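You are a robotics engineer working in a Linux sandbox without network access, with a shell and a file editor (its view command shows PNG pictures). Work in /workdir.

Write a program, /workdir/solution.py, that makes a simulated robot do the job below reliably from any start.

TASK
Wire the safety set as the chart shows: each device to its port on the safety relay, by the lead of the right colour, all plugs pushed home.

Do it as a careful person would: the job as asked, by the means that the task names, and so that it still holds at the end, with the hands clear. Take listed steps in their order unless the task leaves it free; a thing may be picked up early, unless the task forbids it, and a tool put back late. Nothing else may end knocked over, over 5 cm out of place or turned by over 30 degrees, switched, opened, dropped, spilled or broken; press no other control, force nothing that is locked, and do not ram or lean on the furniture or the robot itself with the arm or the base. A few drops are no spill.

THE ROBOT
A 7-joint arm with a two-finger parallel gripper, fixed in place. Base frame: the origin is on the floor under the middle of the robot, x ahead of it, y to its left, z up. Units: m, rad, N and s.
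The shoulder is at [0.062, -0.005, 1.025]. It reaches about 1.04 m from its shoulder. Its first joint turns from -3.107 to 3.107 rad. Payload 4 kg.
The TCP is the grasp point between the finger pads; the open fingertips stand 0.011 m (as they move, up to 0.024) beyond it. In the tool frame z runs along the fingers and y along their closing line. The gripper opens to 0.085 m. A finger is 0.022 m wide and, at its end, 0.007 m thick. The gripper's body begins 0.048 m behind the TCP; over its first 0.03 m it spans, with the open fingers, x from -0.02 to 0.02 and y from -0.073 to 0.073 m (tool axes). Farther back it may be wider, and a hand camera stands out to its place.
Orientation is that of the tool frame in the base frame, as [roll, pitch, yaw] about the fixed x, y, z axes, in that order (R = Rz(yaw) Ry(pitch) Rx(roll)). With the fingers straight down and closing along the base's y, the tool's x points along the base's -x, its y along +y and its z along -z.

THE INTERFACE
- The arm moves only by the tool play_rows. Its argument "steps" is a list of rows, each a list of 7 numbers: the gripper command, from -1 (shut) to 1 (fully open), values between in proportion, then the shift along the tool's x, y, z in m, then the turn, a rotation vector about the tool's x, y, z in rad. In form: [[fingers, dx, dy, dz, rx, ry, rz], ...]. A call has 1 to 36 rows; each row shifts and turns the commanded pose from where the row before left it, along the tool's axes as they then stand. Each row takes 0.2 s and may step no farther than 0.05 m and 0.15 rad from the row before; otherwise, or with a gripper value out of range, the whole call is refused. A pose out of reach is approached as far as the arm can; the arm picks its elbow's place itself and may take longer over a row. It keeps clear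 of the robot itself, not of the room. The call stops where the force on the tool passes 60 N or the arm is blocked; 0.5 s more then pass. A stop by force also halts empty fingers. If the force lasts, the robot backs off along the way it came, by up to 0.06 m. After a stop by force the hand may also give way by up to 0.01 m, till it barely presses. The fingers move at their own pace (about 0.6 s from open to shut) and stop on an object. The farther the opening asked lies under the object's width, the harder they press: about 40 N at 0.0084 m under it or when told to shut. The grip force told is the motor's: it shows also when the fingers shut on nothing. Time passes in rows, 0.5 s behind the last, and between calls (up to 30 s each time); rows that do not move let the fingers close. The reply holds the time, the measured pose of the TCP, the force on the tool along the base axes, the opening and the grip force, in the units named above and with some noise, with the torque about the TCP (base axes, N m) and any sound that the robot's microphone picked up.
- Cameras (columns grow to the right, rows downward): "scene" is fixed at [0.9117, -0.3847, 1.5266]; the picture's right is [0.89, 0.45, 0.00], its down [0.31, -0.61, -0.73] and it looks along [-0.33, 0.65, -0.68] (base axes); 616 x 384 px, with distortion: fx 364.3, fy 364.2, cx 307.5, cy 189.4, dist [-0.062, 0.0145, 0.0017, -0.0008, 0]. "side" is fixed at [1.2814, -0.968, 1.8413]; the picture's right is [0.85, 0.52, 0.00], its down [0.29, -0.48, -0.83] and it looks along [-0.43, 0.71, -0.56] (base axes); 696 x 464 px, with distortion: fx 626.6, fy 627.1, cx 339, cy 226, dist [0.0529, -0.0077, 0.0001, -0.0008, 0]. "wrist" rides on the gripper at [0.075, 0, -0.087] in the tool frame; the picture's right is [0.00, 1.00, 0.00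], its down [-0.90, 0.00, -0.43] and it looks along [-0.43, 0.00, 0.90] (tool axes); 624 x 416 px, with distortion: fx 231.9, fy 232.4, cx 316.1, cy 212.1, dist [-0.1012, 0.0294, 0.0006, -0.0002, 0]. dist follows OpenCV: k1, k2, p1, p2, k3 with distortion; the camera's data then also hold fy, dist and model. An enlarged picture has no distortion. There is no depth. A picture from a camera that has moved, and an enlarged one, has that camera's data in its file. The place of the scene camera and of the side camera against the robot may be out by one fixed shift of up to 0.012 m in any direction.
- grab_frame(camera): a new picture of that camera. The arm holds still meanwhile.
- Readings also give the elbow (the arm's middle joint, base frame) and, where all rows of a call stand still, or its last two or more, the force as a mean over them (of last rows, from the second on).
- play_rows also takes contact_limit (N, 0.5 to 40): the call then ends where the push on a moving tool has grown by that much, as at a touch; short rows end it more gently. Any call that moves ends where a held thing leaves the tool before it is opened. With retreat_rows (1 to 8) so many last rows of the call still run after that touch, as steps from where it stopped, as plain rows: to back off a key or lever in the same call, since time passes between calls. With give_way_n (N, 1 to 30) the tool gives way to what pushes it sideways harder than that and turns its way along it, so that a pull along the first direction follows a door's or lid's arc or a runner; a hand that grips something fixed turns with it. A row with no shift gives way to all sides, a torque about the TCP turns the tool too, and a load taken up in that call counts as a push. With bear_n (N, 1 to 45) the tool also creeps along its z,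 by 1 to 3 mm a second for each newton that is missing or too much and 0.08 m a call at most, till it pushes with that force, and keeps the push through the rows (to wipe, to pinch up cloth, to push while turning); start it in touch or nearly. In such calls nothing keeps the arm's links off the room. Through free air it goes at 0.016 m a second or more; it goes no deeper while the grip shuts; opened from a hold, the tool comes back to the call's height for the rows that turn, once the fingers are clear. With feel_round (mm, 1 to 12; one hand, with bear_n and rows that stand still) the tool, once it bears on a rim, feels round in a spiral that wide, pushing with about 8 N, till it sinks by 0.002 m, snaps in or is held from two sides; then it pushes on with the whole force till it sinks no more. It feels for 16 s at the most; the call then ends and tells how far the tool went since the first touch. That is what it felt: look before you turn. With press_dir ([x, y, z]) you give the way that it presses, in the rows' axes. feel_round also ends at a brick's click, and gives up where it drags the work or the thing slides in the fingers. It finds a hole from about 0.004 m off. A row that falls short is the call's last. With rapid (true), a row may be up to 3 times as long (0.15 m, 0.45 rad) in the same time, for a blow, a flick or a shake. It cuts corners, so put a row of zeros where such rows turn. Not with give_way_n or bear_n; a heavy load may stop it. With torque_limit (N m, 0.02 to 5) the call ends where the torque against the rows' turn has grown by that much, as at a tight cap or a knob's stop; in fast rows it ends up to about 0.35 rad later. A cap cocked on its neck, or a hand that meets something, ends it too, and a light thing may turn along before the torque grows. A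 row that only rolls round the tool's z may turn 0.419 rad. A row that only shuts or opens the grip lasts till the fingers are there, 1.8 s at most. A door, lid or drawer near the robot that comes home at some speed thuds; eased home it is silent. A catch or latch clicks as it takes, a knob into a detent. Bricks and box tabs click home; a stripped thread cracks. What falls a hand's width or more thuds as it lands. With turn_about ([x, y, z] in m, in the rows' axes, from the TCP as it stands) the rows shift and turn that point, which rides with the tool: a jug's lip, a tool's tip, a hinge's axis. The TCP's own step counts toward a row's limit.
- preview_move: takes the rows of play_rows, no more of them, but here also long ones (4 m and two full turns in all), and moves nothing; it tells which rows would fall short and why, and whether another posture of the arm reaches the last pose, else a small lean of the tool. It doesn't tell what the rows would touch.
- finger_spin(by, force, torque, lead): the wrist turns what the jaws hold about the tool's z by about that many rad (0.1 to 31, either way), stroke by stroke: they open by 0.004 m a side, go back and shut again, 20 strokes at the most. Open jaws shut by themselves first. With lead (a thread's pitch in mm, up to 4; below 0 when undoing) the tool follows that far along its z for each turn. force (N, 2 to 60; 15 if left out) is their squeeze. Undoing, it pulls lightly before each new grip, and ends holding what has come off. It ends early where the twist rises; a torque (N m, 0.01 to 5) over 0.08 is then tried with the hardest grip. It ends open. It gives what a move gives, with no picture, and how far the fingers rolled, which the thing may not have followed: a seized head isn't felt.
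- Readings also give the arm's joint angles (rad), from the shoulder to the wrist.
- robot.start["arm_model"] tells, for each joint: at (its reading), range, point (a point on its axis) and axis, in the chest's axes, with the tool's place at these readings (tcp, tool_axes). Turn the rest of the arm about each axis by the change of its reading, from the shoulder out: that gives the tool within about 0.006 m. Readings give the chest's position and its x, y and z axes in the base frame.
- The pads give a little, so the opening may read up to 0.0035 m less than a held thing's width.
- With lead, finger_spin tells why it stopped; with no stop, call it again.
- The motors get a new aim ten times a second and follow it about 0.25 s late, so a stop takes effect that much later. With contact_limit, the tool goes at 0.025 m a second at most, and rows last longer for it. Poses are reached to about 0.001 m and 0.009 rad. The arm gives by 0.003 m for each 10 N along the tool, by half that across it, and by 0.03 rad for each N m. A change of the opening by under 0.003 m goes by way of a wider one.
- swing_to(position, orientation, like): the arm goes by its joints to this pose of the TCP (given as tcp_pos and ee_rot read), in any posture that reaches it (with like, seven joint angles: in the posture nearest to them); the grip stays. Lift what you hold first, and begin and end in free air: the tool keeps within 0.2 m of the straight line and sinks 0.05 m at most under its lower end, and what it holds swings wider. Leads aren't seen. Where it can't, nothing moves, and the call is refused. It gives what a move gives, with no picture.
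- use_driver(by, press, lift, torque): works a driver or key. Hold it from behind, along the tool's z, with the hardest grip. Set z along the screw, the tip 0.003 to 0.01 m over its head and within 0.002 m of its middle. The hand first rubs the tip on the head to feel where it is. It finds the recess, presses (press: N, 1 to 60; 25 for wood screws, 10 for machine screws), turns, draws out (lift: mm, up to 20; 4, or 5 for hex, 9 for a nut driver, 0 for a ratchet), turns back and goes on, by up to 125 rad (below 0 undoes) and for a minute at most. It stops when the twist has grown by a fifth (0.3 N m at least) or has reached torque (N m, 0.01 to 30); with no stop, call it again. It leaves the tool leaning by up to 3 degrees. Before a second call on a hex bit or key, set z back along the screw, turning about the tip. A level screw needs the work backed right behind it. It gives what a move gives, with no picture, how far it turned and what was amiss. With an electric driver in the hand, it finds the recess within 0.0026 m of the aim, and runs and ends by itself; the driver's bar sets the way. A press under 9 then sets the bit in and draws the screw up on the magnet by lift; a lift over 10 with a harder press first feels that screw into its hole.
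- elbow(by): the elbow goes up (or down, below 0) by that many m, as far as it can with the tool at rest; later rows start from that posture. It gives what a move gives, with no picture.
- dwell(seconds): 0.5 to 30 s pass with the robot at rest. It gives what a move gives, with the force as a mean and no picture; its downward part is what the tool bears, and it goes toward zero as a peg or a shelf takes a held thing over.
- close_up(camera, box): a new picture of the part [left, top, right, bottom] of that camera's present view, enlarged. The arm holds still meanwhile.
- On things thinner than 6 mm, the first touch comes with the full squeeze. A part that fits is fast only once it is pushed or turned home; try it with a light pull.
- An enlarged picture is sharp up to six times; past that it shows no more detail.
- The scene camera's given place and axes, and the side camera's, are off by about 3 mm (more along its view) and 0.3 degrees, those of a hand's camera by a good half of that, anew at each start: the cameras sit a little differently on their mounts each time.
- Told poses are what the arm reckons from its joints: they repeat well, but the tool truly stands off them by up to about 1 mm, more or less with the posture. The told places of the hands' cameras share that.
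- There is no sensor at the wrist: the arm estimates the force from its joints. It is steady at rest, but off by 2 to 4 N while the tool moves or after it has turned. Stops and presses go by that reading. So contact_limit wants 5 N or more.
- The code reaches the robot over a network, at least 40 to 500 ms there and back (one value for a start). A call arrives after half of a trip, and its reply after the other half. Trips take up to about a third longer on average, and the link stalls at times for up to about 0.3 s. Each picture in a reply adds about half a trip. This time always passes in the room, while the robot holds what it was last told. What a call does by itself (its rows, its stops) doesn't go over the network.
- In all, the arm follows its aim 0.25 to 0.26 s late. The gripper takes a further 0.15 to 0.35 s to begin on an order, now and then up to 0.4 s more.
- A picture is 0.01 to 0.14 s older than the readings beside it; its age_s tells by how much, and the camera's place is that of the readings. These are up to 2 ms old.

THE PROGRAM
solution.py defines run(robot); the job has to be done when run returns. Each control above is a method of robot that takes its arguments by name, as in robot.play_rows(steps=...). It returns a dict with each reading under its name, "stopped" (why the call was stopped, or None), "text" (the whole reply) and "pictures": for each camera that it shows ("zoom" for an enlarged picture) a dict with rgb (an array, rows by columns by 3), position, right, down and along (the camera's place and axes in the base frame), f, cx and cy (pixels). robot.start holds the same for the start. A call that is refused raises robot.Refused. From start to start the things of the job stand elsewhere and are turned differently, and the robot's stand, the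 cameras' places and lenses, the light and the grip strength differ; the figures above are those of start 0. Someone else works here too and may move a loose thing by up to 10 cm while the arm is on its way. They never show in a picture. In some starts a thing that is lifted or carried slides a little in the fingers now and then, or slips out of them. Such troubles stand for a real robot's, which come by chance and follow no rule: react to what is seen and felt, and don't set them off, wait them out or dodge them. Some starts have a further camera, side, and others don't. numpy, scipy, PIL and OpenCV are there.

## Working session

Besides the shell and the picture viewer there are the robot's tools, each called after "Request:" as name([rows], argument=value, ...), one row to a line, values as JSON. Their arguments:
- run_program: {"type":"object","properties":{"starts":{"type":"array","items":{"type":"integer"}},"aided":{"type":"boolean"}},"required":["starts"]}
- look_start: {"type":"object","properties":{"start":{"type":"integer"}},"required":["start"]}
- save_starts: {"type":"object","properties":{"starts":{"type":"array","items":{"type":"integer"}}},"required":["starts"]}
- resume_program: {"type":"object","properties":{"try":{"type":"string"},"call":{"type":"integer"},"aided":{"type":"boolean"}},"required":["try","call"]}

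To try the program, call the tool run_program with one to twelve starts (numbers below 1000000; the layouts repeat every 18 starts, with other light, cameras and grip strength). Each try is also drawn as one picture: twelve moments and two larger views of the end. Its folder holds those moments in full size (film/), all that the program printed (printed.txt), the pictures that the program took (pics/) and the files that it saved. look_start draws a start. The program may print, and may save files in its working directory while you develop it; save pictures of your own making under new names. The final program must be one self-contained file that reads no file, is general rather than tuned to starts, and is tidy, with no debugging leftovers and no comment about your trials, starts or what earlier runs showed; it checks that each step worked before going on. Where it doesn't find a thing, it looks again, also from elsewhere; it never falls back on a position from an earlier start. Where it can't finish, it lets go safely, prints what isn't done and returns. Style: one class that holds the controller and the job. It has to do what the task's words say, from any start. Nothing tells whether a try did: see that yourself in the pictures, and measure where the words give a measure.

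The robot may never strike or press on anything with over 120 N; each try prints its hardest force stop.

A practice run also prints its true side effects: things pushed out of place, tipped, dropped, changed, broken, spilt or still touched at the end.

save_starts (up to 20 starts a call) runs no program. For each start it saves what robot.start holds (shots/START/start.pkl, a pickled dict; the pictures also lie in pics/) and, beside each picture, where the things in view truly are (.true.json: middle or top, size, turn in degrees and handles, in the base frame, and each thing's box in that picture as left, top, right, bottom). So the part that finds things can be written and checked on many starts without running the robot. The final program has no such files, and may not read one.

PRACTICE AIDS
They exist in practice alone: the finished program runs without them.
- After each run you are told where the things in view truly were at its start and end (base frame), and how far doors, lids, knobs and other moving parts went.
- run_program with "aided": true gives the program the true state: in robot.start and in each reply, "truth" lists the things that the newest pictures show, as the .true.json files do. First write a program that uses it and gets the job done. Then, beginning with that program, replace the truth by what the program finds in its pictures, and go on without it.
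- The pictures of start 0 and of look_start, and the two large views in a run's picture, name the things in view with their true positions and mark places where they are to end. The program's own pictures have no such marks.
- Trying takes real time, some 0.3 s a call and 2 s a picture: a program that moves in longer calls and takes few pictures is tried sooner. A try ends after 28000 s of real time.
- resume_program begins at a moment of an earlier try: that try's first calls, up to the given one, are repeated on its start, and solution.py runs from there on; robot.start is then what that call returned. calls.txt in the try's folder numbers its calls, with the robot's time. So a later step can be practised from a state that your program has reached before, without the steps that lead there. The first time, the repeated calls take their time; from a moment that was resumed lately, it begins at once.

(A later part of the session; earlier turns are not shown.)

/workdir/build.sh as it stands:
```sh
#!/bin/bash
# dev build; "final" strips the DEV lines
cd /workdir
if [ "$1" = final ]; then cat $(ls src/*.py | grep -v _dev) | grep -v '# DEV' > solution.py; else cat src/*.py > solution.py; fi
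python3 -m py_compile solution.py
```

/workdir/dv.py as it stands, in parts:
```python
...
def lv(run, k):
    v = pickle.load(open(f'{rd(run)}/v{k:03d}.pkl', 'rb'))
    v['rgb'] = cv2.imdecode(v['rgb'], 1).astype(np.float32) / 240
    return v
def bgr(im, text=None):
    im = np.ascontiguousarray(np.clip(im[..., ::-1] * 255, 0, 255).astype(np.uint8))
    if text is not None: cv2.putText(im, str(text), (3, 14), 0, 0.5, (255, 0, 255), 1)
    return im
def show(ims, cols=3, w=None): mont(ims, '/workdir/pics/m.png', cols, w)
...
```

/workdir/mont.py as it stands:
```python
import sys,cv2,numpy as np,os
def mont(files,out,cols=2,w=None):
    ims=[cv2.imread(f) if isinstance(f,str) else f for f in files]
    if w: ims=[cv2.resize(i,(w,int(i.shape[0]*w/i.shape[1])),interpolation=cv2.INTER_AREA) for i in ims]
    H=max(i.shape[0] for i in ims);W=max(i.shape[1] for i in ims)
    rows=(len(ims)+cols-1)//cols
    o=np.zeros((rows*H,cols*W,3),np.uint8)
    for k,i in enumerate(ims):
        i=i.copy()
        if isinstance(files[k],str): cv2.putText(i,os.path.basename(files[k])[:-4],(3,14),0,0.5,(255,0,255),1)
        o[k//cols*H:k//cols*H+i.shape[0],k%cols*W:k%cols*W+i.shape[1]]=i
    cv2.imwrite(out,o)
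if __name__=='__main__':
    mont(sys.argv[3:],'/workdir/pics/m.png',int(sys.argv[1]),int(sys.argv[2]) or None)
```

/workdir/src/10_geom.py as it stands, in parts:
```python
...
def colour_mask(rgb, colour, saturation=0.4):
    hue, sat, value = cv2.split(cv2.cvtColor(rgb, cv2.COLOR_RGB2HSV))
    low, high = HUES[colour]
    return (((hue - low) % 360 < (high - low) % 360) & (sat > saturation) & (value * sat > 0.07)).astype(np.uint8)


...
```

View /workdir/pics/m.png

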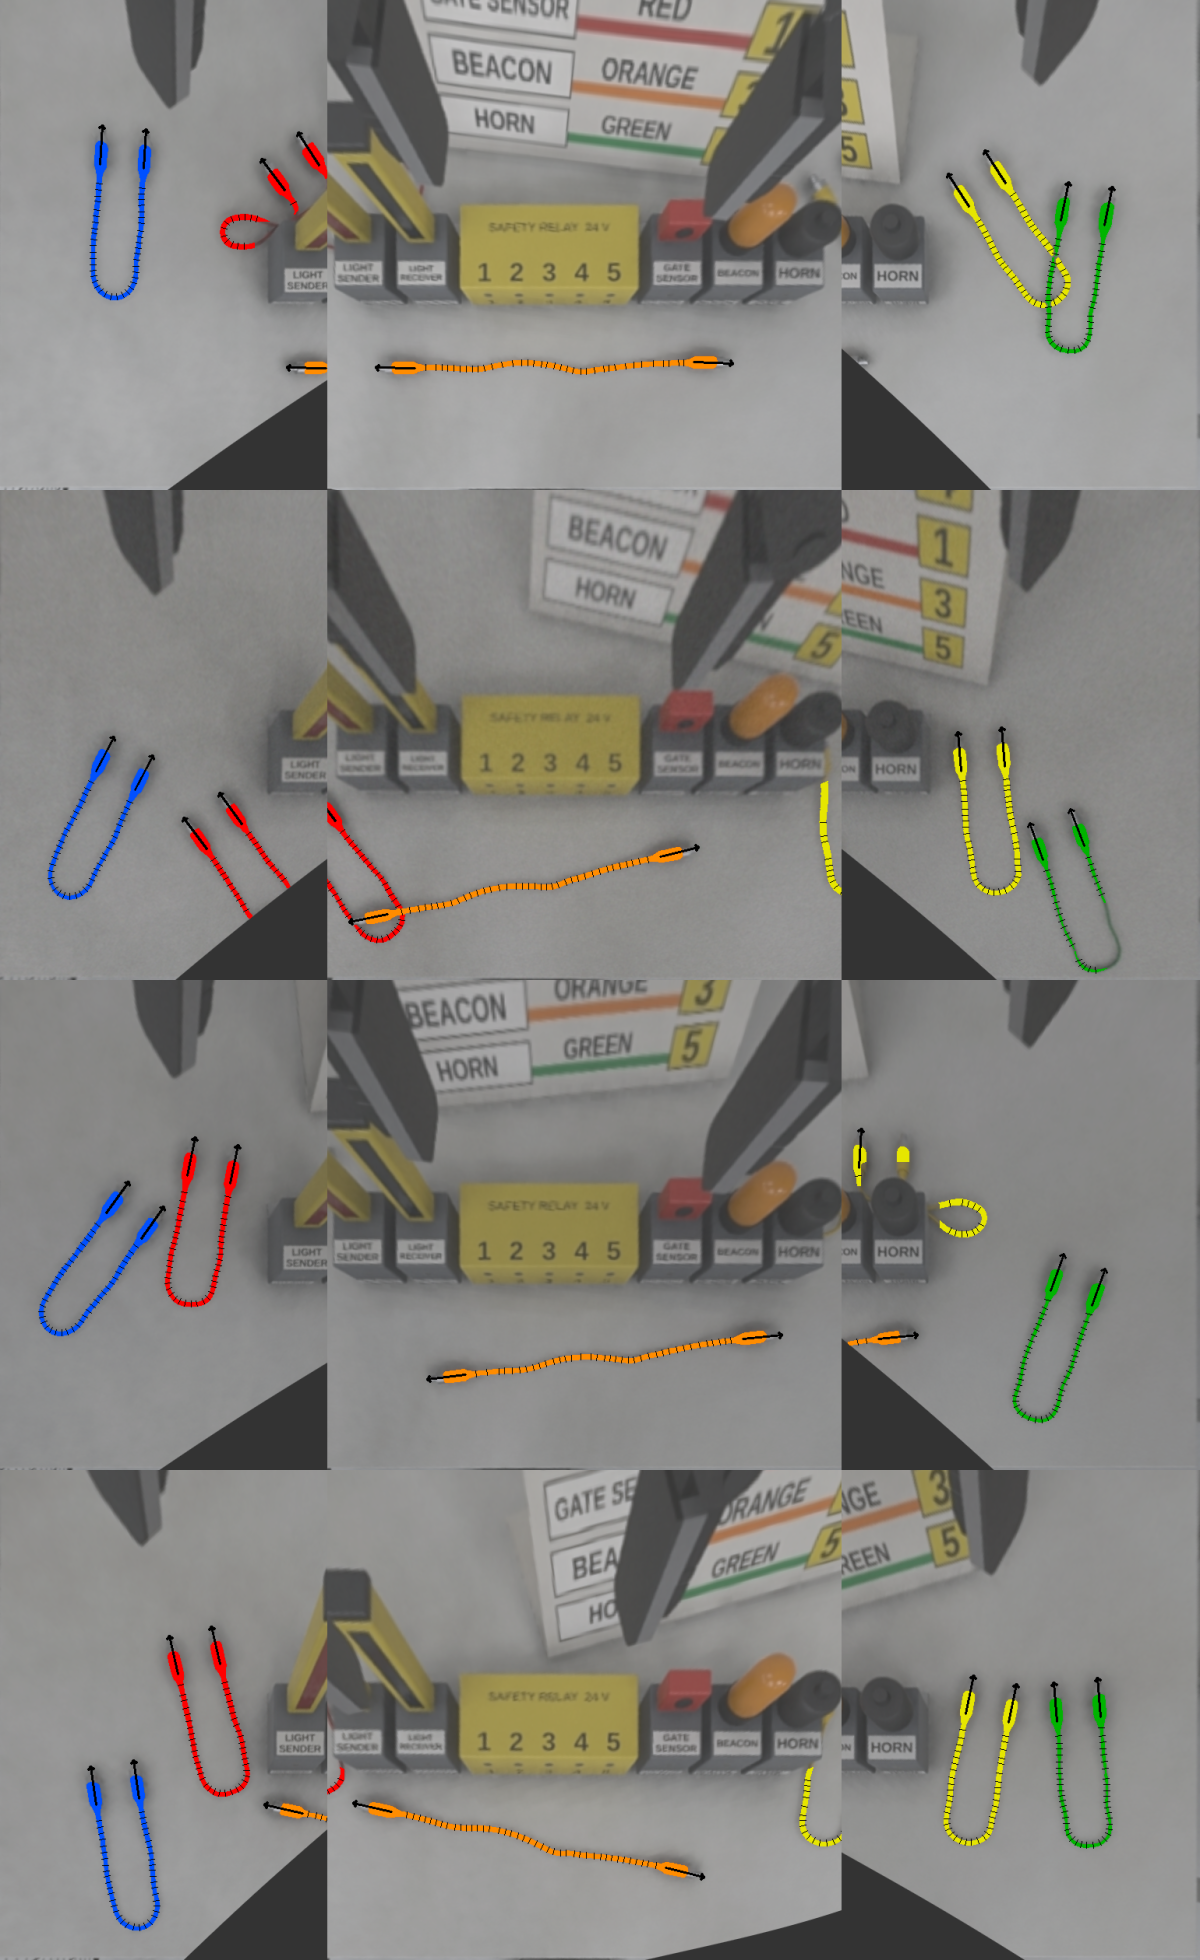

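```bash
cd /workdir; sed -i 's/(value \* sat > 0.07)/(value * sat > 0.05)/' src/10_geom.py; ./build.sh
```

```text
(no output)
```

Request:
run_program(starts=[1])

```text
start 1: the program ran to its end; ended at 1220 s after 529 calls; force stops 0; side effects: ss blue lead a on the floor; picture: runs/014_start1/film.png
truly, at the start (base frame, m): yellow lead middle [0.418, -0.279, 0.743]; yellow plug middle [0.531, -0.274, 0.748], turned -102.0 degrees; yellow plug middle [0.519, -0.328, 0.748], turned -102.0 degrees; blue lead middle [0.38, 0.488, 0.743]; blue plug middle [0.493, 0.484, 0.748], turned -106.0 degrees; blue plug middle [0.478, 0.431, 0.748], turned -106.0 degrees; red lead middle [0.531, 0.398, 0.743]; red plug middle [0.644, 0.425, 0.748], turned -103.0 degrees; red plug middle [0.631, 0.371, 0.748], turned -103.0 degrees; orange lead middle [0.388, 0.097, 0.743]; orange plug middle [0.397, 0.293, 0.748], turned 172.0 degrees; orange plug middle [0.382, -0.098, 0.748], turned 3.0 degrees; green lead middle [0.445, -0.492, 0.743]; green plug middle [0.535, -0.423, 0.748], turned -67.0 degrees; green plug middle [0.557, -0.474, 0.748], turned -67.0 degrees
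truly, at the end (base frame, m): yellow lead middle [0.261, 0.249, 0.565]; yellow plug middle [0.25, 0.241, 0.758], turned -55.0 degrees; yellow plug middle [0.271, 0.241, 0.372], turned 121.0 degrees; blue lead middle [0.206, -0.134, 0.04]; blue plug middle [0.309, -0.274, 0.008], turned 52.0 degrees; blue plug middle [0.177, 0.042, 0.054], turned -158.0 degrees; red lead middle [0.368, -0.016, 0.743]; red plug middle [0.27, -0.154, 0.748], turned 120.0 degrees; red plug middle [0.366, 0.153, 0.748], turned -20.0 degrees; orange lead middle [0.473, -0.074, 0.746]; orange plug middle [0.487, 0.117, 0.748], turned -165.0 degrees; orange plug middle [0.463, -0.267, 0.748], turned -17.0 degrees; green lead middle [0.306, -0.094, 0.749]; green plug middle [0.414, -0.192, 0.748], turned 67.0 degrees; green plug middle [0.401, -0.008, 0.752], turned 100.0 degrees; wiring chart middle [0.777, -0.079, 0.873], turned -94.0 degrees
[]
```

```bash
cd /workdir; grep -v '^  \.' runs/014_start1/log.txt | cut -c1-200 | head -40; sed -n 20,75p runs/014_start1/log.txt | cut -c1-260
```

```text
rack 5 [ 0.9  0.5 -9.8] -0.0016 [0.  0.1 0.1 0.  0. ]
rack 11 [-0.   0.2 -0.1] -0.0013 [0.2 0.2 0.1 0.3 0.2 0.2 0.1 0.1 0.1 0.1 0.2]
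[[0.0, 0.0, 0.81, 0.0, 0.0], [0.0, 0.0, 0.0, 0.0, 0.96], [1.0, 0.0, 0.0, 0.0, 0.0], [0.0, 1.0, 0.0, 0.0, 0.0], [0.0, 0.0, 0.0, 0.75, 0.0]]
[[0.48, 0.98, 0.66, 0.56, 0.5], [0.74, 0.47, 0.5, 0.98, 0.41], [0.98, 0.46, 0.59, 0.66, 0.35], [0.64, 0.66, 0.97, 0.58, 0.56], [0.5, 0.44, 0.58, 0.47, 0.97]]
[[0.8, 0.49, 0.54, 0.36, 0.44], [0.62, 0.8, 0.45, 0.33, 0.39], [0.52, 0.39, 0.82, 0.34, 0.41], [0.36, 0.36, 0.31, 0.92, 0.56], [0.31, 0.32, 0.29, 0.38, 0.93]]
chart [ 0.1881 -0.1395 -0.0694] 0.8990413546562195 [ 0.1889 -0.1392 -0.0673] [('yellow', 0.036, 0.212), ('blue', -0.036, 0.142), ('red', 0.072, -0.142), ('orange', 0.0, -0.21), ('green', -0.072, -0.27
touch -0.0039001859983400534 0.5
frame [0.4992 0.0617 0.7397] -0.16372819887982157 [-0.4392 -0.0629  0.2851] dumps 12
connect_port orange [-0.12 -0.25]
pick orange [-0.1164 -0.1596  0.0082 -1.6016  0.    ] [-0.1164 -0.1596  0.0252 -1.6016 -0.     -0.    ]
  fit 19 [-0.1162 -0.1595 -0.0003 -1.6041 -0.0136] 1.0
  held 21 [ 0.3 -0.3 -5.7 -0.8 35.5] 1.0 socket [ 0.  -0.3 39.2]
  push orange 0.0 depth 6.9 False
  held 22 [-0.2 -0.2 -6.   1.7 34. ] 1.0 socket False
  push orange 0.0 depth 6.8 False
  held 23 [ 0.1 -0.2 -5.9  0.5 34.3] 1.0 socket False
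  push orange 0.0 depth 7.1 False
  held 24 [ 0.1 -0.5 -6.2  0.8 38. ] 1.0 socket False
  push orange 0.0 depth 6.9 False
connect_port orange [-0.16 -0.25]
pick orange [-0.2268 -0.3247  0.0082 -1.3216  0.    ] [-0.2268 -0.3247  0.0252 -1.3216  0.     -0.    ]
  fit 27 [-0.2251 -0.3273  0.0001 -1.221  -0.0085] 1.0
  held 29 [-0.1 -0.1 -4.4 -2.6 23.4] 0.9841269841269841 socket [-0.   0.  39.7]
  push orange 0.0 depth 7.0 False
  held 30 [-0.1 -0.2 -5.  -0.9 29.3] 1.0 socket False
  push orange 0.0 depth 7.0 False
  held 31 [-0.  -0.5 -5.3 -2.3 28.9] 1.0 socket False
  push orange 0.0 depth 7.0 False
  held 32 [-0.1 -0.1 -5.3 -1.8 31.2] 1.0 socket False
  push orange 0.0 depth 7.3 False
connect_port orange [-0.12 -0.25]
pick orange [-0.1045  0.0075  0.0082  0.1484  0.    ] [-0.1045  0.0075  0.0252  0.1484  0.      0.    ]
  fit 35 [-0.1018  0.0054  0.0004  0.167  -0.0151] 0.9876543209876543
  held 37 [-0.1 -0.3 -6.2  3.7 81. ] 1.0 socket [ 0.  -0.2 39.2]
  push orange 0.0 depth 6.6 False
  held 38 [-0.6 -0.6 -6.8  3.8 83.6] 1.0 socket False
  push orange 0.0 depth 6.8 False
  held 39 [-0.3 -0.2 -7.   1.9 88.1] 1.0 socket False
  push orange 0.0 depth 6.9 False
  held 40 [-0.2 -0.3 -6.8  3.8 84.2] 1.0 socket [ 0.  -0.5 40.5]
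  . 12 54.4 [-0.0594 -0.1207  0.0201] err [ 0.2 -0.3  3.6] ang [-0.001  0.004 -0.   ] F [ 0.5  0.6 -0.1] gap 0.0 J [-0.8  0.9 -0.9  2.1 -2.  -0.8 -0.9] stopped in row 20: the force on the tool changed by as much as was asked; the commanded pose now lies on the
touch -0.0039001859983400534 0.5
  . 12 55.6 [-0.0592 -0.1201  0.0441] err [0.2 0.6 0.1] ang [-0.001  0.005 -0.   ] F [ 1.4 -1.3 -3.5] gap 0.0 J [-0.8  0.9 -1.   2.  -2.1 -0.8 -0.8]
frame [0.4992 0.0617 0.7397] -0.16372819887982157 [-0.4392 -0.0629  0.2851] dumps 12
  . 12 61.0 [-0.0024  0.3967  0.3091] err [ 0.6 -0.2 -0.9] ang [0.812 0.003 0.   ] F [ 0.2  1.5 -1.1] gap 0.0 J [ 0.6  1.  -1.1  0.4 -2.3 -1.9 -0.2]
  . 13 67.7 [ 0.0249 -0.4629  0.3066] err [-1.7 -0.1 -3.4] ang [-0.711 -0.001  0.006] F [ 1.4 -1.  -2.4] gap 0.0 J [-1.   0.9 -1.   0.6 -2.4 -1.8 -0.3]
  . 14 72.5 [-0.0462  0.0146  0.3094] err [ 0.2  0.1 -0.6] ang [0.193 0.002 0.001] F [ 1.8  1.4 -2.3] gap 0.0 J [-0.6  0.5 -1.4  1.6 -2.6 -1.5 -0.5]
  . 15 77.0 [-0.0709 -0.3575  0.3105] err [ 0.5 -0.7  0.5] ang [-0.671  0.003 -0.002] F [-0.9 -1.6 -1.8] gap 0.0 J [-1.3  0.6 -1.1  1.3 -2.6 -1.5 -0.5]
  . 16 81.3 [-0.0425 -0.1449  0.3106] err [0.4 0.7 0.6] ang [-0.207  0.002  0.   ] F [2.  0.8 0.5] gap 0.0852 J [-1.   0.5 -1.3  1.5 -2.6 -1.5 -0.5]
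  . 17 84.8 [-0.039   0.0624  0.3093] err [-0.1  0.3 -0.7] ang [ 0.301 -0.008 -0.004] F [ 2.5  1.5 -2.3] gap 0.0852 J [-0.5  0.6 -1.3  1.5 -2.6 -1.5 -0.5]
connect_port orange [-0.12 -0.25]
pick orange [-0.1164 -0.1596  0.0082 -1.6016  0.    ] [-0.1164 -0.1596  0.0252 -1.6016 -0.     -0.    ]
  . 18 93.1 [-0.1153 -0.1596  0.0693] err [ 1.1 -0.  -0.9] ang [-1.6    0.002  0.005] F [ 3.1 -4.3 -0.8] gap 0.0276 J [-0.8  0.6 -0.6  2.2 -2.5 -0.6 -1.9]
  fit 19 [-0.1162 -0.1595 -0.0003 -1.6041 -0.0136] 1.0
  . 19 95.5 [-0.1165 -0.1589  0.044 ] err [-0.3  0.6 -0. ] ang [-1.607 -0.004 -0.002] F [ 3.4 -3.7 -2.9] gap 0.0276 J [-0.7  0.6 -0.6  2.2 -2.4 -0.5 -2. ]
  . 19 97.7 [-0.1162 -0.1603  0.0242] err [ 0.  -0.8  0.2] ang [-1.606  0.007 -0.   ] F [-2.1  0.9  3.1] gap 0.0276 J [-0.6  0.7 -0.5  2.2 -2.4 -0.4 -2.1]
  . 19 99.9 [-0.1155 -0.1601  0.0248] err [0.7 0.2 0.6] ang [-1.605  0.009 -0.002] F [-0.8 -0.4  2.7] gap 0.0156 J [-0.6  0.7 -0.5  2.2 -2.4 -0.4 -2.1]
  . 19 101.9 [-0.115  -0.1602  0.0643] err [ 0.5 -0.1 -0.5] ang [-1.607  0.008 -0.   ] F [-2.4  1.2  1. ] gap 0.0156 J [-0.8  0.6 -0.6  2.2 -2.5 -0.6 -2. ]
  . 19 109.9 [-0.1121 -0.2017  0.4298] err None ang [ 0.55  -0.004 -0.002] F [-3.9  3.8  3.1] gap 0.0156 J [-1.4  0.4 -1.5  1.3 -2.7 -1.8  0.5]
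  . 19 113.3 [-0.1111 -0.2172  0.4298] err [ 0.9 -0.2 -0.2] ang [ 1.341 -0.006 -0.002] F [-2.1  5.9  1.2] gap 0.0156 J [-1.3  0.6 -1.8  1.3 -2.5 -1.9  1.1]
  . 20 121.3 [-0.058   0.0006  0.096 ] err [2.  0.6 1. ] ang [ 0.001 -0.002  0.002] F [-1.6  4.5  2.4] gap 0.0156 J [-0.4  0.7 -0.8  2.  -2.5 -0.8 -0.8]
  . 20 122.9 [-0.0474  0.      0.0552] err [0.6 0.  0.2] ang [0.001 0.007 0.004] F [-2.8  3.   1.4] gap 0.0156 J [-0.4  0.7 -0.8  2.  -2.4 -0.7 -0.9]
  held 21 [ 0.3 -0.3 -5.7 -0.8 35.5] 1.0 socket [ 0.  -0.3 39.2]
  . 21 125.0 [-0.0397  0.0001  0.062 ] err [-0.3  0.2  0. ] ang [-0.006 -0.035  0.002] F [-2.3  3.4  0.5] gap 0.0156 J [-0.4  0.8 -0.8  1.9 -2.4 -0.8 -0.8]
  . 21 126.2 [-0.0397  0.      0.0622] err [-0.3  0.1  0.2] ang [ 0.002 -0.033  0.002] F [-1.8  4.6  0.1] gap 0.0156 J [-0.4  0.8 -0.8  1.9 -2.4 -0.8 -0.8]
  . 21 129.4 [-0.0285 -0.      0.0618] err [-8.8 -0.1 -0.4] ang [ 0.004 -0.056 -0.001] F [-17.2  -1.5   4. ] gap 0.0156 J [-0.4  0.8 -0.8  1.9 -2.4 -0.9 -0.8]
  push orange 0.0 depth 6.9 False
  . 21 131.4 [-0.0385 -0.0001  0.0623] err [ 8.9 -0.   0.5] ang [ 0.001 -0.037  0.002] F [-0.2 -1.   1.9] gap 0.0156 J [-0.4  0.8 -0.8  1.9 -2.4 -0.8 -0.8]
  held 22 [-0.2 -0.2 -6.   1.7 34. ] 1.0 socket False
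  . 22 133.6 [-0.0394  0.0004  0.061 ] err [-0.2  0.3  0. ] ang [ 0.002 -0.037  0.002] F [-1.1 -1.9  2.8] gap 0.0156 J [-0.4  0.8 -0.8  1.9 -2.4 -0.8 -0.8]
  . 22 134.7 [-0.039   0.0001  0.0609] err [ 0.2 -0.  -0.1] ang [-0.006 -0.037  0.002] F [ 0.  -0.8  2.1] gap 0.0156 J [-0.4  0.8 -0.8  1.9 -2.4 -0.8 -0.8]
  . 22 137.9 [-0.0284 -0.0005  0.0608] err [-9.4 -0.7 -0.1] ang [-0.003 -0.049 -0.001] F [-17.9  -1.9   3.9] gap 0.0156 J [-0.4  0.8 -0.8  1.9 -2.4 -0.8 -0.8]
  push orange 0.0 depth 6.8 False
  . 22 139.9 [-0.0379  0.0002  0.0614] err [9.3 0.8 0.6] ang [-0.006 -0.028  0.002] F [-0.7  0.9 -0.9] gap 0.0156 J [-0.4  0.8 -0.8  1.9 -2.4 -0.8 -0.8]
  held 23 [ 0.1 -0.2 -5.9  0.5 34.3] 1.0 socket False
  . 23 141.9 [-0.0394  0.0001  0.0601] err [ 0.1 -0.1 -0.8] ang [ 0.002 -0.035  0.008] F [ 0.6 -0.1 -0.5] gap 0.0156 J [-0.4  0.8 -0.8  1.9 -2.4 -0.8 -0.8]
  . 23 143.1 [-0.0402 -0.0001  0.061 ] err [-0.7 -0.3  0.1] ang [-0.006 -0.035 -0.005] F [-0.3 -0.1 -0.6] gap 0.0156 J [-0.4  0.8 -0.8  1.9 -2.4 -0.8 -0.8]
  . 23 146.4 [-0.0284 -0.0002  0.061 ] err [-8.2 -0.2  0. ] ang [-0.003 -0.053 -0.008] F [-13.8  -1.2   2.2] gap 0.0156 J [-0.4  0.8 -0.8  1.9 -2.4 -0.9 -0.8]
  push orange 0.0 depth 7.1 False
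  . 23 148.4 [-0.0388 -0.0001  0.0615] err [8.7 0.2 0.5] ang [-0.006 -0.035 -0.005] F [ 0.8  0.3 -0.4] gap 0.0156 J [-0.4  0.8 -0.8  1.9 -2.4 -0.8 -0.8]
  held 24 [ 0.1 -0.5 -6.2  0.8 38. ] 1.0 socket False
  . 24 150.5 [-0.0395  0.0005  0.0613] err [-0.1 -0.   0.1] ang [ 0.003 -0.042 -0.001] F [ 0.2 -0.3 -1.7] gap 0.0156 J [-0.4  0.8 -0.8  1.9 -2.4 -0.8 -0.8]
  . 24 151.8 [-0.0396  0.0006  0.0613] err [-0.2  0.1  0.1] ang [ 0.004 -0.035 -0.006] F [-0.2 -0.6 -2.2] gap 0.0156 J [-0.4  0.8 -0.8  1.9 -2.4 -0.8 -0.8]
  . 24 154.9 [-0.0285  0.0007  0.0602] err [-8.9  0.  -1.1] ang [-0.    -0.052 -0.015] F [-16.4  -0.6   3.6] gap 0.0156 J [-0.3  0.8 -0.8  1.9 -2.4 -0.9 -0.8]
  push orange 0.0 depth 6.9 False
  . 24 156.9 [-0.0388  0.0006  0.0613] err [ 8.6 -0.   1.1] ang [-0.004 -0.033 -0.01 ] F [0.6 0.6 0.9] gap 0.0156 J [-0.3  0.8 -0.8  1.9 -2.4 -0.8 -0.8]
  . 24 158.3 [-0.0998 -0.0002  0.0942] err [ 0.2 -0.9 -0.8] ang [-0.004 -0.005  0.004] F [-0.8  0.3  0.9] gap 0.0156 J [-0.4  0.6 -0.8  2.1 -2.5 -0.7 -0.9]
  . 24 161.9 [-0.1     0.0006  0.035 ] err [-0.2  0.8  0.8] ang [-0.004 -0.005  0.004] F [1.3 0.1 0.9] gap 0.0156 J [-0.3  0.7 -0.7  2.2 -2.3 -0.6 -1. ]
  . 24 163.7 [-0.1     0.0006  0.0351] err [0.  0.  0.1] ang [-0.004 -0.005  0.004] F [ 1.9 -0.3  1.5] gap 0.0285 J [-0.3  0.7 -0.7  2.2 -2.3 -0.6 -1. ]
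  . 24 165.3 [-0.1005  0.0007  0.1146] err [-0.5  0.1 -0.5] ang [-0.004 -0.005  0.004] F [ 0.1 -0.4  1.5] gap 0.0285 J [-0.5  0.6 -0.9  2.1 -2.5 -0.8 -0.8]
  . 24 169.2 [-0.0706 -0.357   0.3115] err [ 0.8 -0.2  1.5] ang [-0.671  0.002 -0.002] F [ 0.6  0.8 -2.4] gap 0.0285 J [-1.2  0.5 -0.9  1.3 -2.7 -1.5 -0.3]
  . 25 173.2 [-0.1785 -0.3529  0.3091] err [-0.3  1.  -0.9] ang [-0.836 -0.002  0.001] F [ 0.9 -1.9  0.2] gap 0.0849 J [-1.5  0.3 -0.9  1.6 -2.9 -1.4 -0.3]
connect_port orange [-0.16 -0.25]
pick orange [-0.2268 -0.3247  0.0082 -1.3216  0.    ] [-0.2268 -0.3247  0.0252 -1.3216  0.     -0.    ]
  . 26 179.0 [-0.2261 -0.3246  0.0703] err [0.6 0.1 0.1] ang [-1.327  0.001 -0.003] F [ 0.3 -0.6 -0.8] gap 0.0285 J [-1.3  0.6 -0.6  2.2 -2.6 -0.6 -1. ]
  fit 27 [-0.2251 -0.3273  0.0001 -1.221  -0.0085] 1.0
```

```bash
cd /workdir; grep -v '^  \.' runs/014_start1/log.txt | grep -v 'push\|held' | cut -c1-130 | tail -62; python3 -c "
from dv import *
ims=[bgr(lv(14,k)['rgb'],k) for k in (19,20,21,25,28,33,34,36,41)]
show(ims,3,624)
"; cat runs/014_start1/calls.txt | tail -2; ls -la --time-style=full-iso runs/014_start1/v0{01,12,19,21,24,25,33}.pkl
```

```text
rack 5 [ 0.9  0.5 -9.8] -0.0016 [0.  0.1 0.1 0.  0. ]
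rack 11 [-0.   0.2 -0.1] -0.0013 [0.2 0.2 0.1 0.3 0.2 0.2 0.1 0.1 0.1 0.1 0.2]
[[0.0, 0.0, 0.81, 0.0, 0.0], [0.0, 0.0, 0.0, 0.0, 0.96], [1.0, 0.0, 0.0, 0.0, 0.0], [0.0, 1.0, 0.0, 0.0, 0.0], [0.0, 0.0, 0.0, 0.7
[[0.48, 0.98, 0.66, 0.56, 0.5], [0.74, 0.47, 0.5, 0.98, 0.41], [0.98, 0.46, 0.59, 0.66, 0.35], [0.64, 0.66, 0.97, 0.58, 0.56], [0.
[[0.8, 0.49, 0.54, 0.36, 0.44], [0.62, 0.8, 0.45, 0.33, 0.39], [0.52, 0.39, 0.82, 0.34, 0.41], [0.36, 0.36, 0.31, 0.92, 0.56], [0.
chart [ 0.1881 -0.1395 -0.0694] 0.8990413546562195 [ 0.1889 -0.1392 -0.0673] [('yellow', 0.036, 0.212), ('blue', -0.036, 0.142), (
touch -0.0039001859983400534 0.5
frame [0.4992 0.0617 0.7397] -0.16372819887982157 [-0.4392 -0.0629  0.2851] dumps 12
connect_port orange [-0.12 -0.25]
pick orange [-0.1164 -0.1596  0.0082 -1.6016  0.    ] [-0.1164 -0.1596  0.0252 -1.6016 -0.     -0.    ]
  fit 19 [-0.1162 -0.1595 -0.0003 -1.6041 -0.0136] 1.0
connect_port orange [-0.16 -0.25]
pick orange [-0.2268 -0.3247  0.0082 -1.3216  0.    ] [-0.2268 -0.3247  0.0252 -1.3216  0.     -0.    ]
  fit 27 [-0.2251 -0.3273  0.0001 -1.221  -0.0085] 1.0
connect_port orange [-0.12 -0.25]
pick orange [-0.1045  0.0075  0.0082  0.1484  0.    ] [-0.1045  0.0075  0.0252  0.1484  0.      0.    ]
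  fit 35 [-0.1018  0.0054  0.0004  0.167  -0.0151] 0.9876543209876543
connect_port blue [-0.12   0.274]
pick blue [-0.0094  0.422   0.0082 -0.2716  0.    ] [-0.0094  0.422   0.0252 -0.2716  0.     -0.    ]
  fit 43 [-0.0075  0.4222  0.0003 -0.275  -0.0044] 1.0
connect_port blue [-0.12   0.274]
pick blue [-0.1341  0.1392  0.0022 -2.5196  0.    ] [-0.1341  0.1392  0.024   3.7636 -0.     -0.    ]
connect_port blue [-0.12   0.274]
pick blue [-0.1473  0.1761  0.0082  1.8284  0.    ] [-0.1473  0.1761  0.0252  1.8284 -0.      0.    ]
  fit 55 [-0.1482  0.1833  0.0012  1.8076  0.0038] 0.6790123456790124
connect_port red [-0.17  -0.238]
pick red [ 0.1362  0.3037  0.0082 -0.2016  0.    ] [ 0.1362  0.3037  0.0252 -0.2016  0.     -0.    ]
  fit 63 [ 0.1363  0.3043  0.0032 -0.1725  0.2772] 0.8148148148148148
connect_port red [-0.17  -0.238]
pick red [-0.206  -0.2279  0.0082 -2.4416  0.    ] [-0.206  -0.2279  0.0252 -2.4416 -0.     -0.    ]
  fit 71 [-0.207  -0.2294  0.0001 -2.409  -0.0183] 1.0
  missed
connect_port red [-0.17  -0.238]
pick red [-0.1088  0.0784  0.0082  1.0584  0.    ] [-0.1088  0.0784  0.0252  1.0584  0.      0.    ]
  fit 74 [-0.1059  0.0798  0.0084  1.0449  0.0793] 0.49382716049382713
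connect_port yellow [-0.12   0.346]
pick yellow [ 0.0324 -0.3914  0.0082 -0.2016  0.    ] [ 0.0324 -0.3914  0.0252 -0.2016  0.     -0.    ]
  fit 82 [ 0.0365 -0.393  -0.     -0.2003 -0.0091] 1.0
connect_port yellow [-0.12   0.346]
pick yellow [-0.101   0.2757  0.0082  0.8484  0.    ] [-0.101   0.2757  0.0252  0.8484  0.      0.    ]
  fit 90 [-0.0981  0.2795  0.0001  0.8659 -0.0117] 1.0
connect_port yellow [-0.12   0.346]
pick yellow [-0.1999  0.0385  0.0022  2.8974  0.    ] [-0.1999  0.0385  0.024   2.8974 -0.      0.    ]
connect_port green [-0.12  -0.382]
pick green [ 0.0325 -0.4869  0.0082  0.4284  0.    ] [ 0.0325 -0.4869  0.0252  0.4284  0.      0.    ]
  fit 105 [ 0.0356 -0.4867 -0.0001  0.4078 -0.0066] 1.0
connect_port green [-0.12  -0.382]
pick green [-0.1544 -0.2499  0.0022  2.6337  0.    ] [-0.1544 -0.2499  0.024   2.6337 -0.      0.    ]
connect_port green [-0.12  -0.382]
pick green [-0.1289 -0.2868  0.0082 -1.7416  0.    ] [-0.1289 -0.2868  0.0252 -1.7416 -0.     -0.    ]
  fit 117 [-0.1281 -0.2916 -0.0003 -1.7495 -0.0107] 1.0
528 1219.3 s play_rows
529 1219.7 s grab_frame
-rw-r--r-- 1 agent agent 357003 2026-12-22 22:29:05.928696705 +0000 runs/014_start1/v001.pkl
-rw-r--r-- 1 agent agent 342675 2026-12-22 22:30:19.153560647 +0000 runs/014_start1/v012.pkl
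-rw-r--r-- 1 agent agent 246127 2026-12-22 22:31:41.884174771 +0000 runs/014_start1/v019.pkl
-rw-r--r-- 1 agent agent 254005 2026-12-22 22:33:10.510250732 +0000 runs/014_start1/v021.pkl
-rw-r--r-- 1 agent agent 254404 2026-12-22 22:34:19.793226696 +0000 runs/014_start1/v024.pkl
-rw-r--r-- 1 agent agent 330803 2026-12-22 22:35:10.036680353 +0000 runs/014_start1/v025.pkl
-rw-r--r-- 1 agent agent 340059 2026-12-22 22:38:46.061030574 +0000 runs/014_start1/v033.pkl
```

View /workdir/pics/m.png

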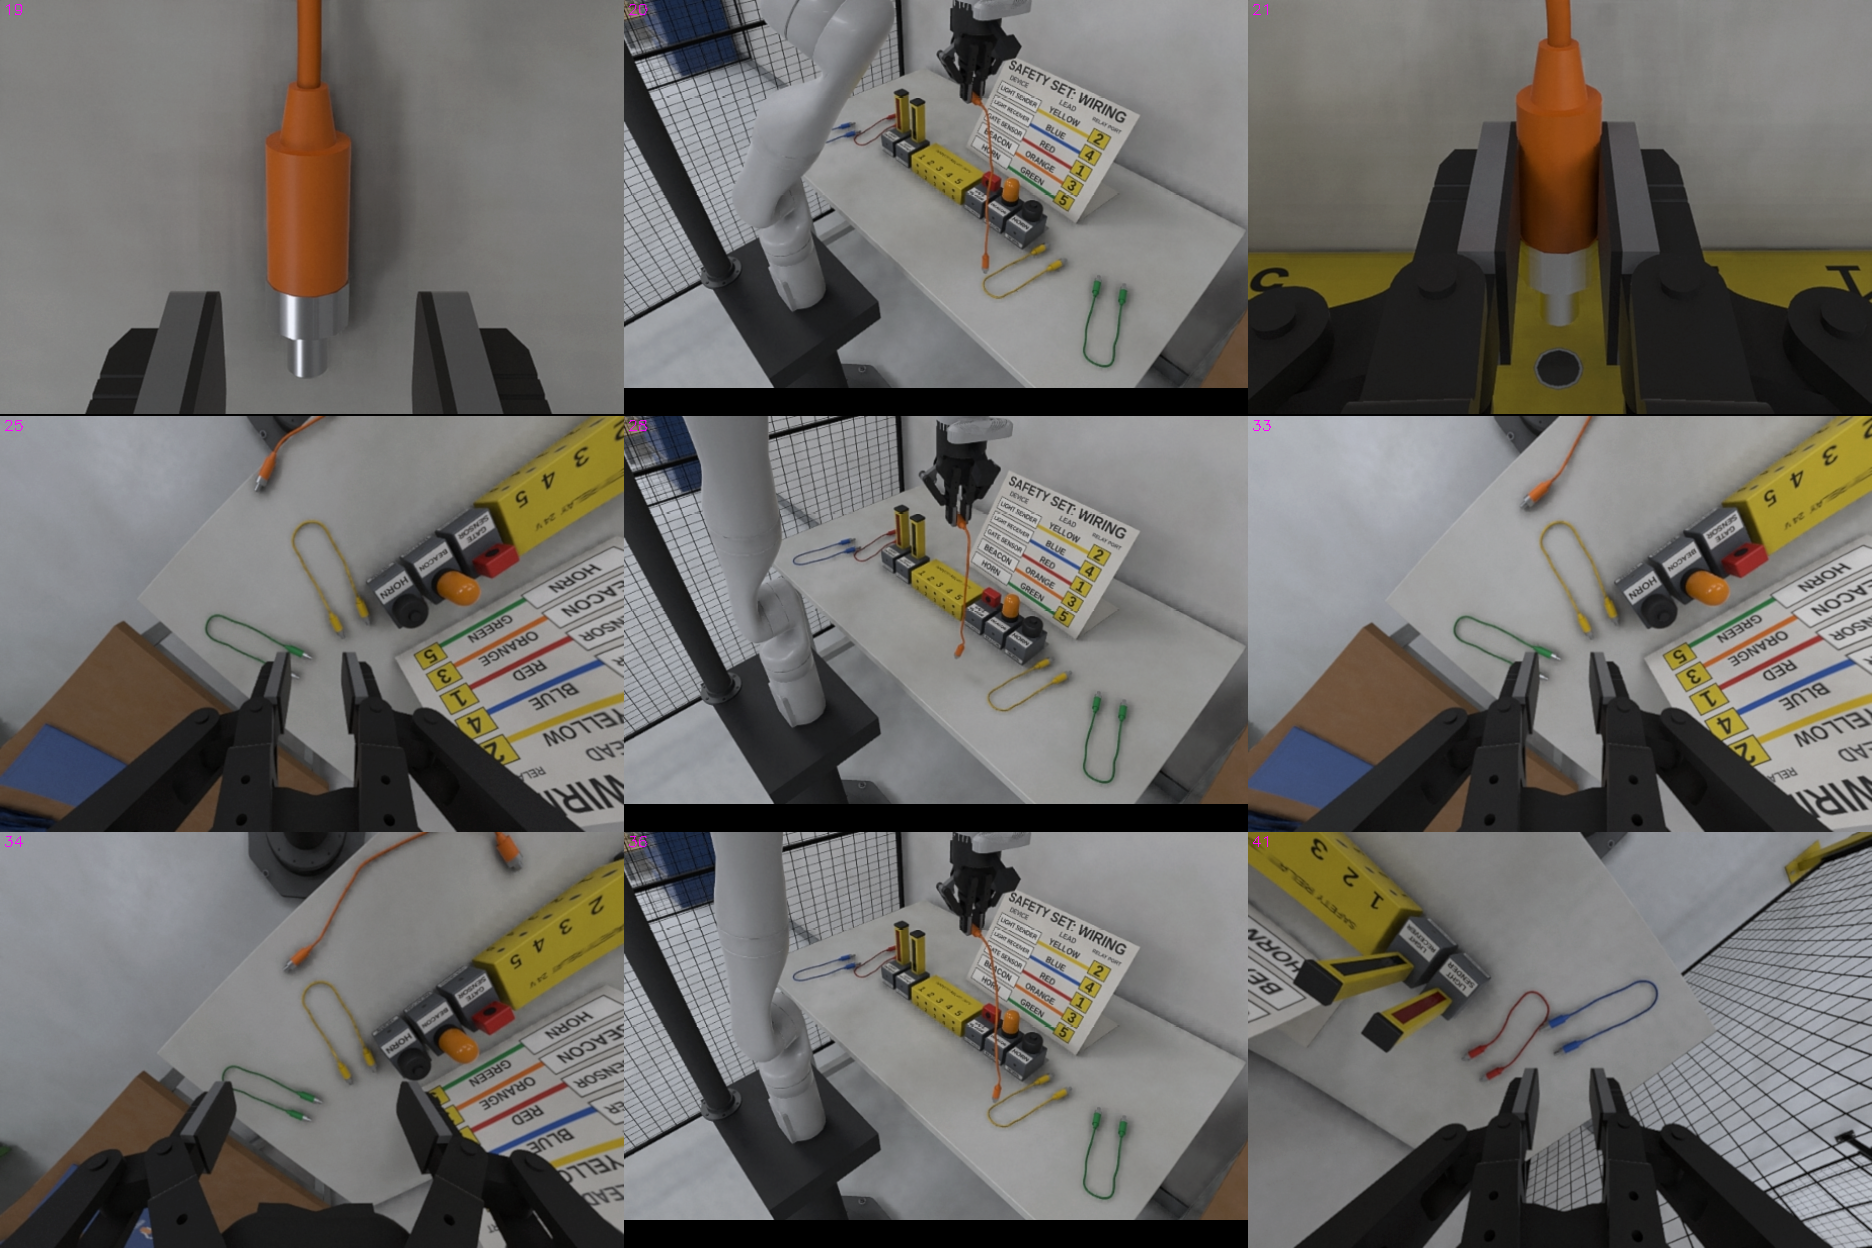

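```bash
cd /workdir; nproc; for d in runs/012_*; do echo $d $(stat -c %y $d/v001.pkl | cut -c12-19) $(stat -c %y $d/v013.pkl | cut -c12-19); done; awk '{print $2}' runs/014_start1/calls.txt | head -60 | tr '\n' ' '
```

```text
2
runs/012_start12 22:01:08 22:02:42
runs/012_start14 22:01:11 22:03:00
runs/012_start15 22:01:11 22:02:50
runs/012_start17 22:01:16 22:02:58
runs/012_start3 22:02:05 22:03:38
runs/012_start8 22:02:06 22:03:38
2.4 7.0 17.2 18.6 21.0 21.3 23.5 23.7 26.6 26.9 29.2 29.5 32.5 32.8 35.4 35.6 38.6 38.9 39.9 44.4 44.6 49.5 54.4 55.6 61.0 61.4 67.7 68.0 72.5 73.0 77.0 77.3 81.3 81.6 84.8 85.1 93.1 93.4 95.5 97.7 99.9 101.9 109.9 113.3 113.5 121.3 122.9 123.2 125.0 126.2 129.4 131.4 131.7 133.6 134.7 137.9 139.9 140.2 141.9 143.1 
```

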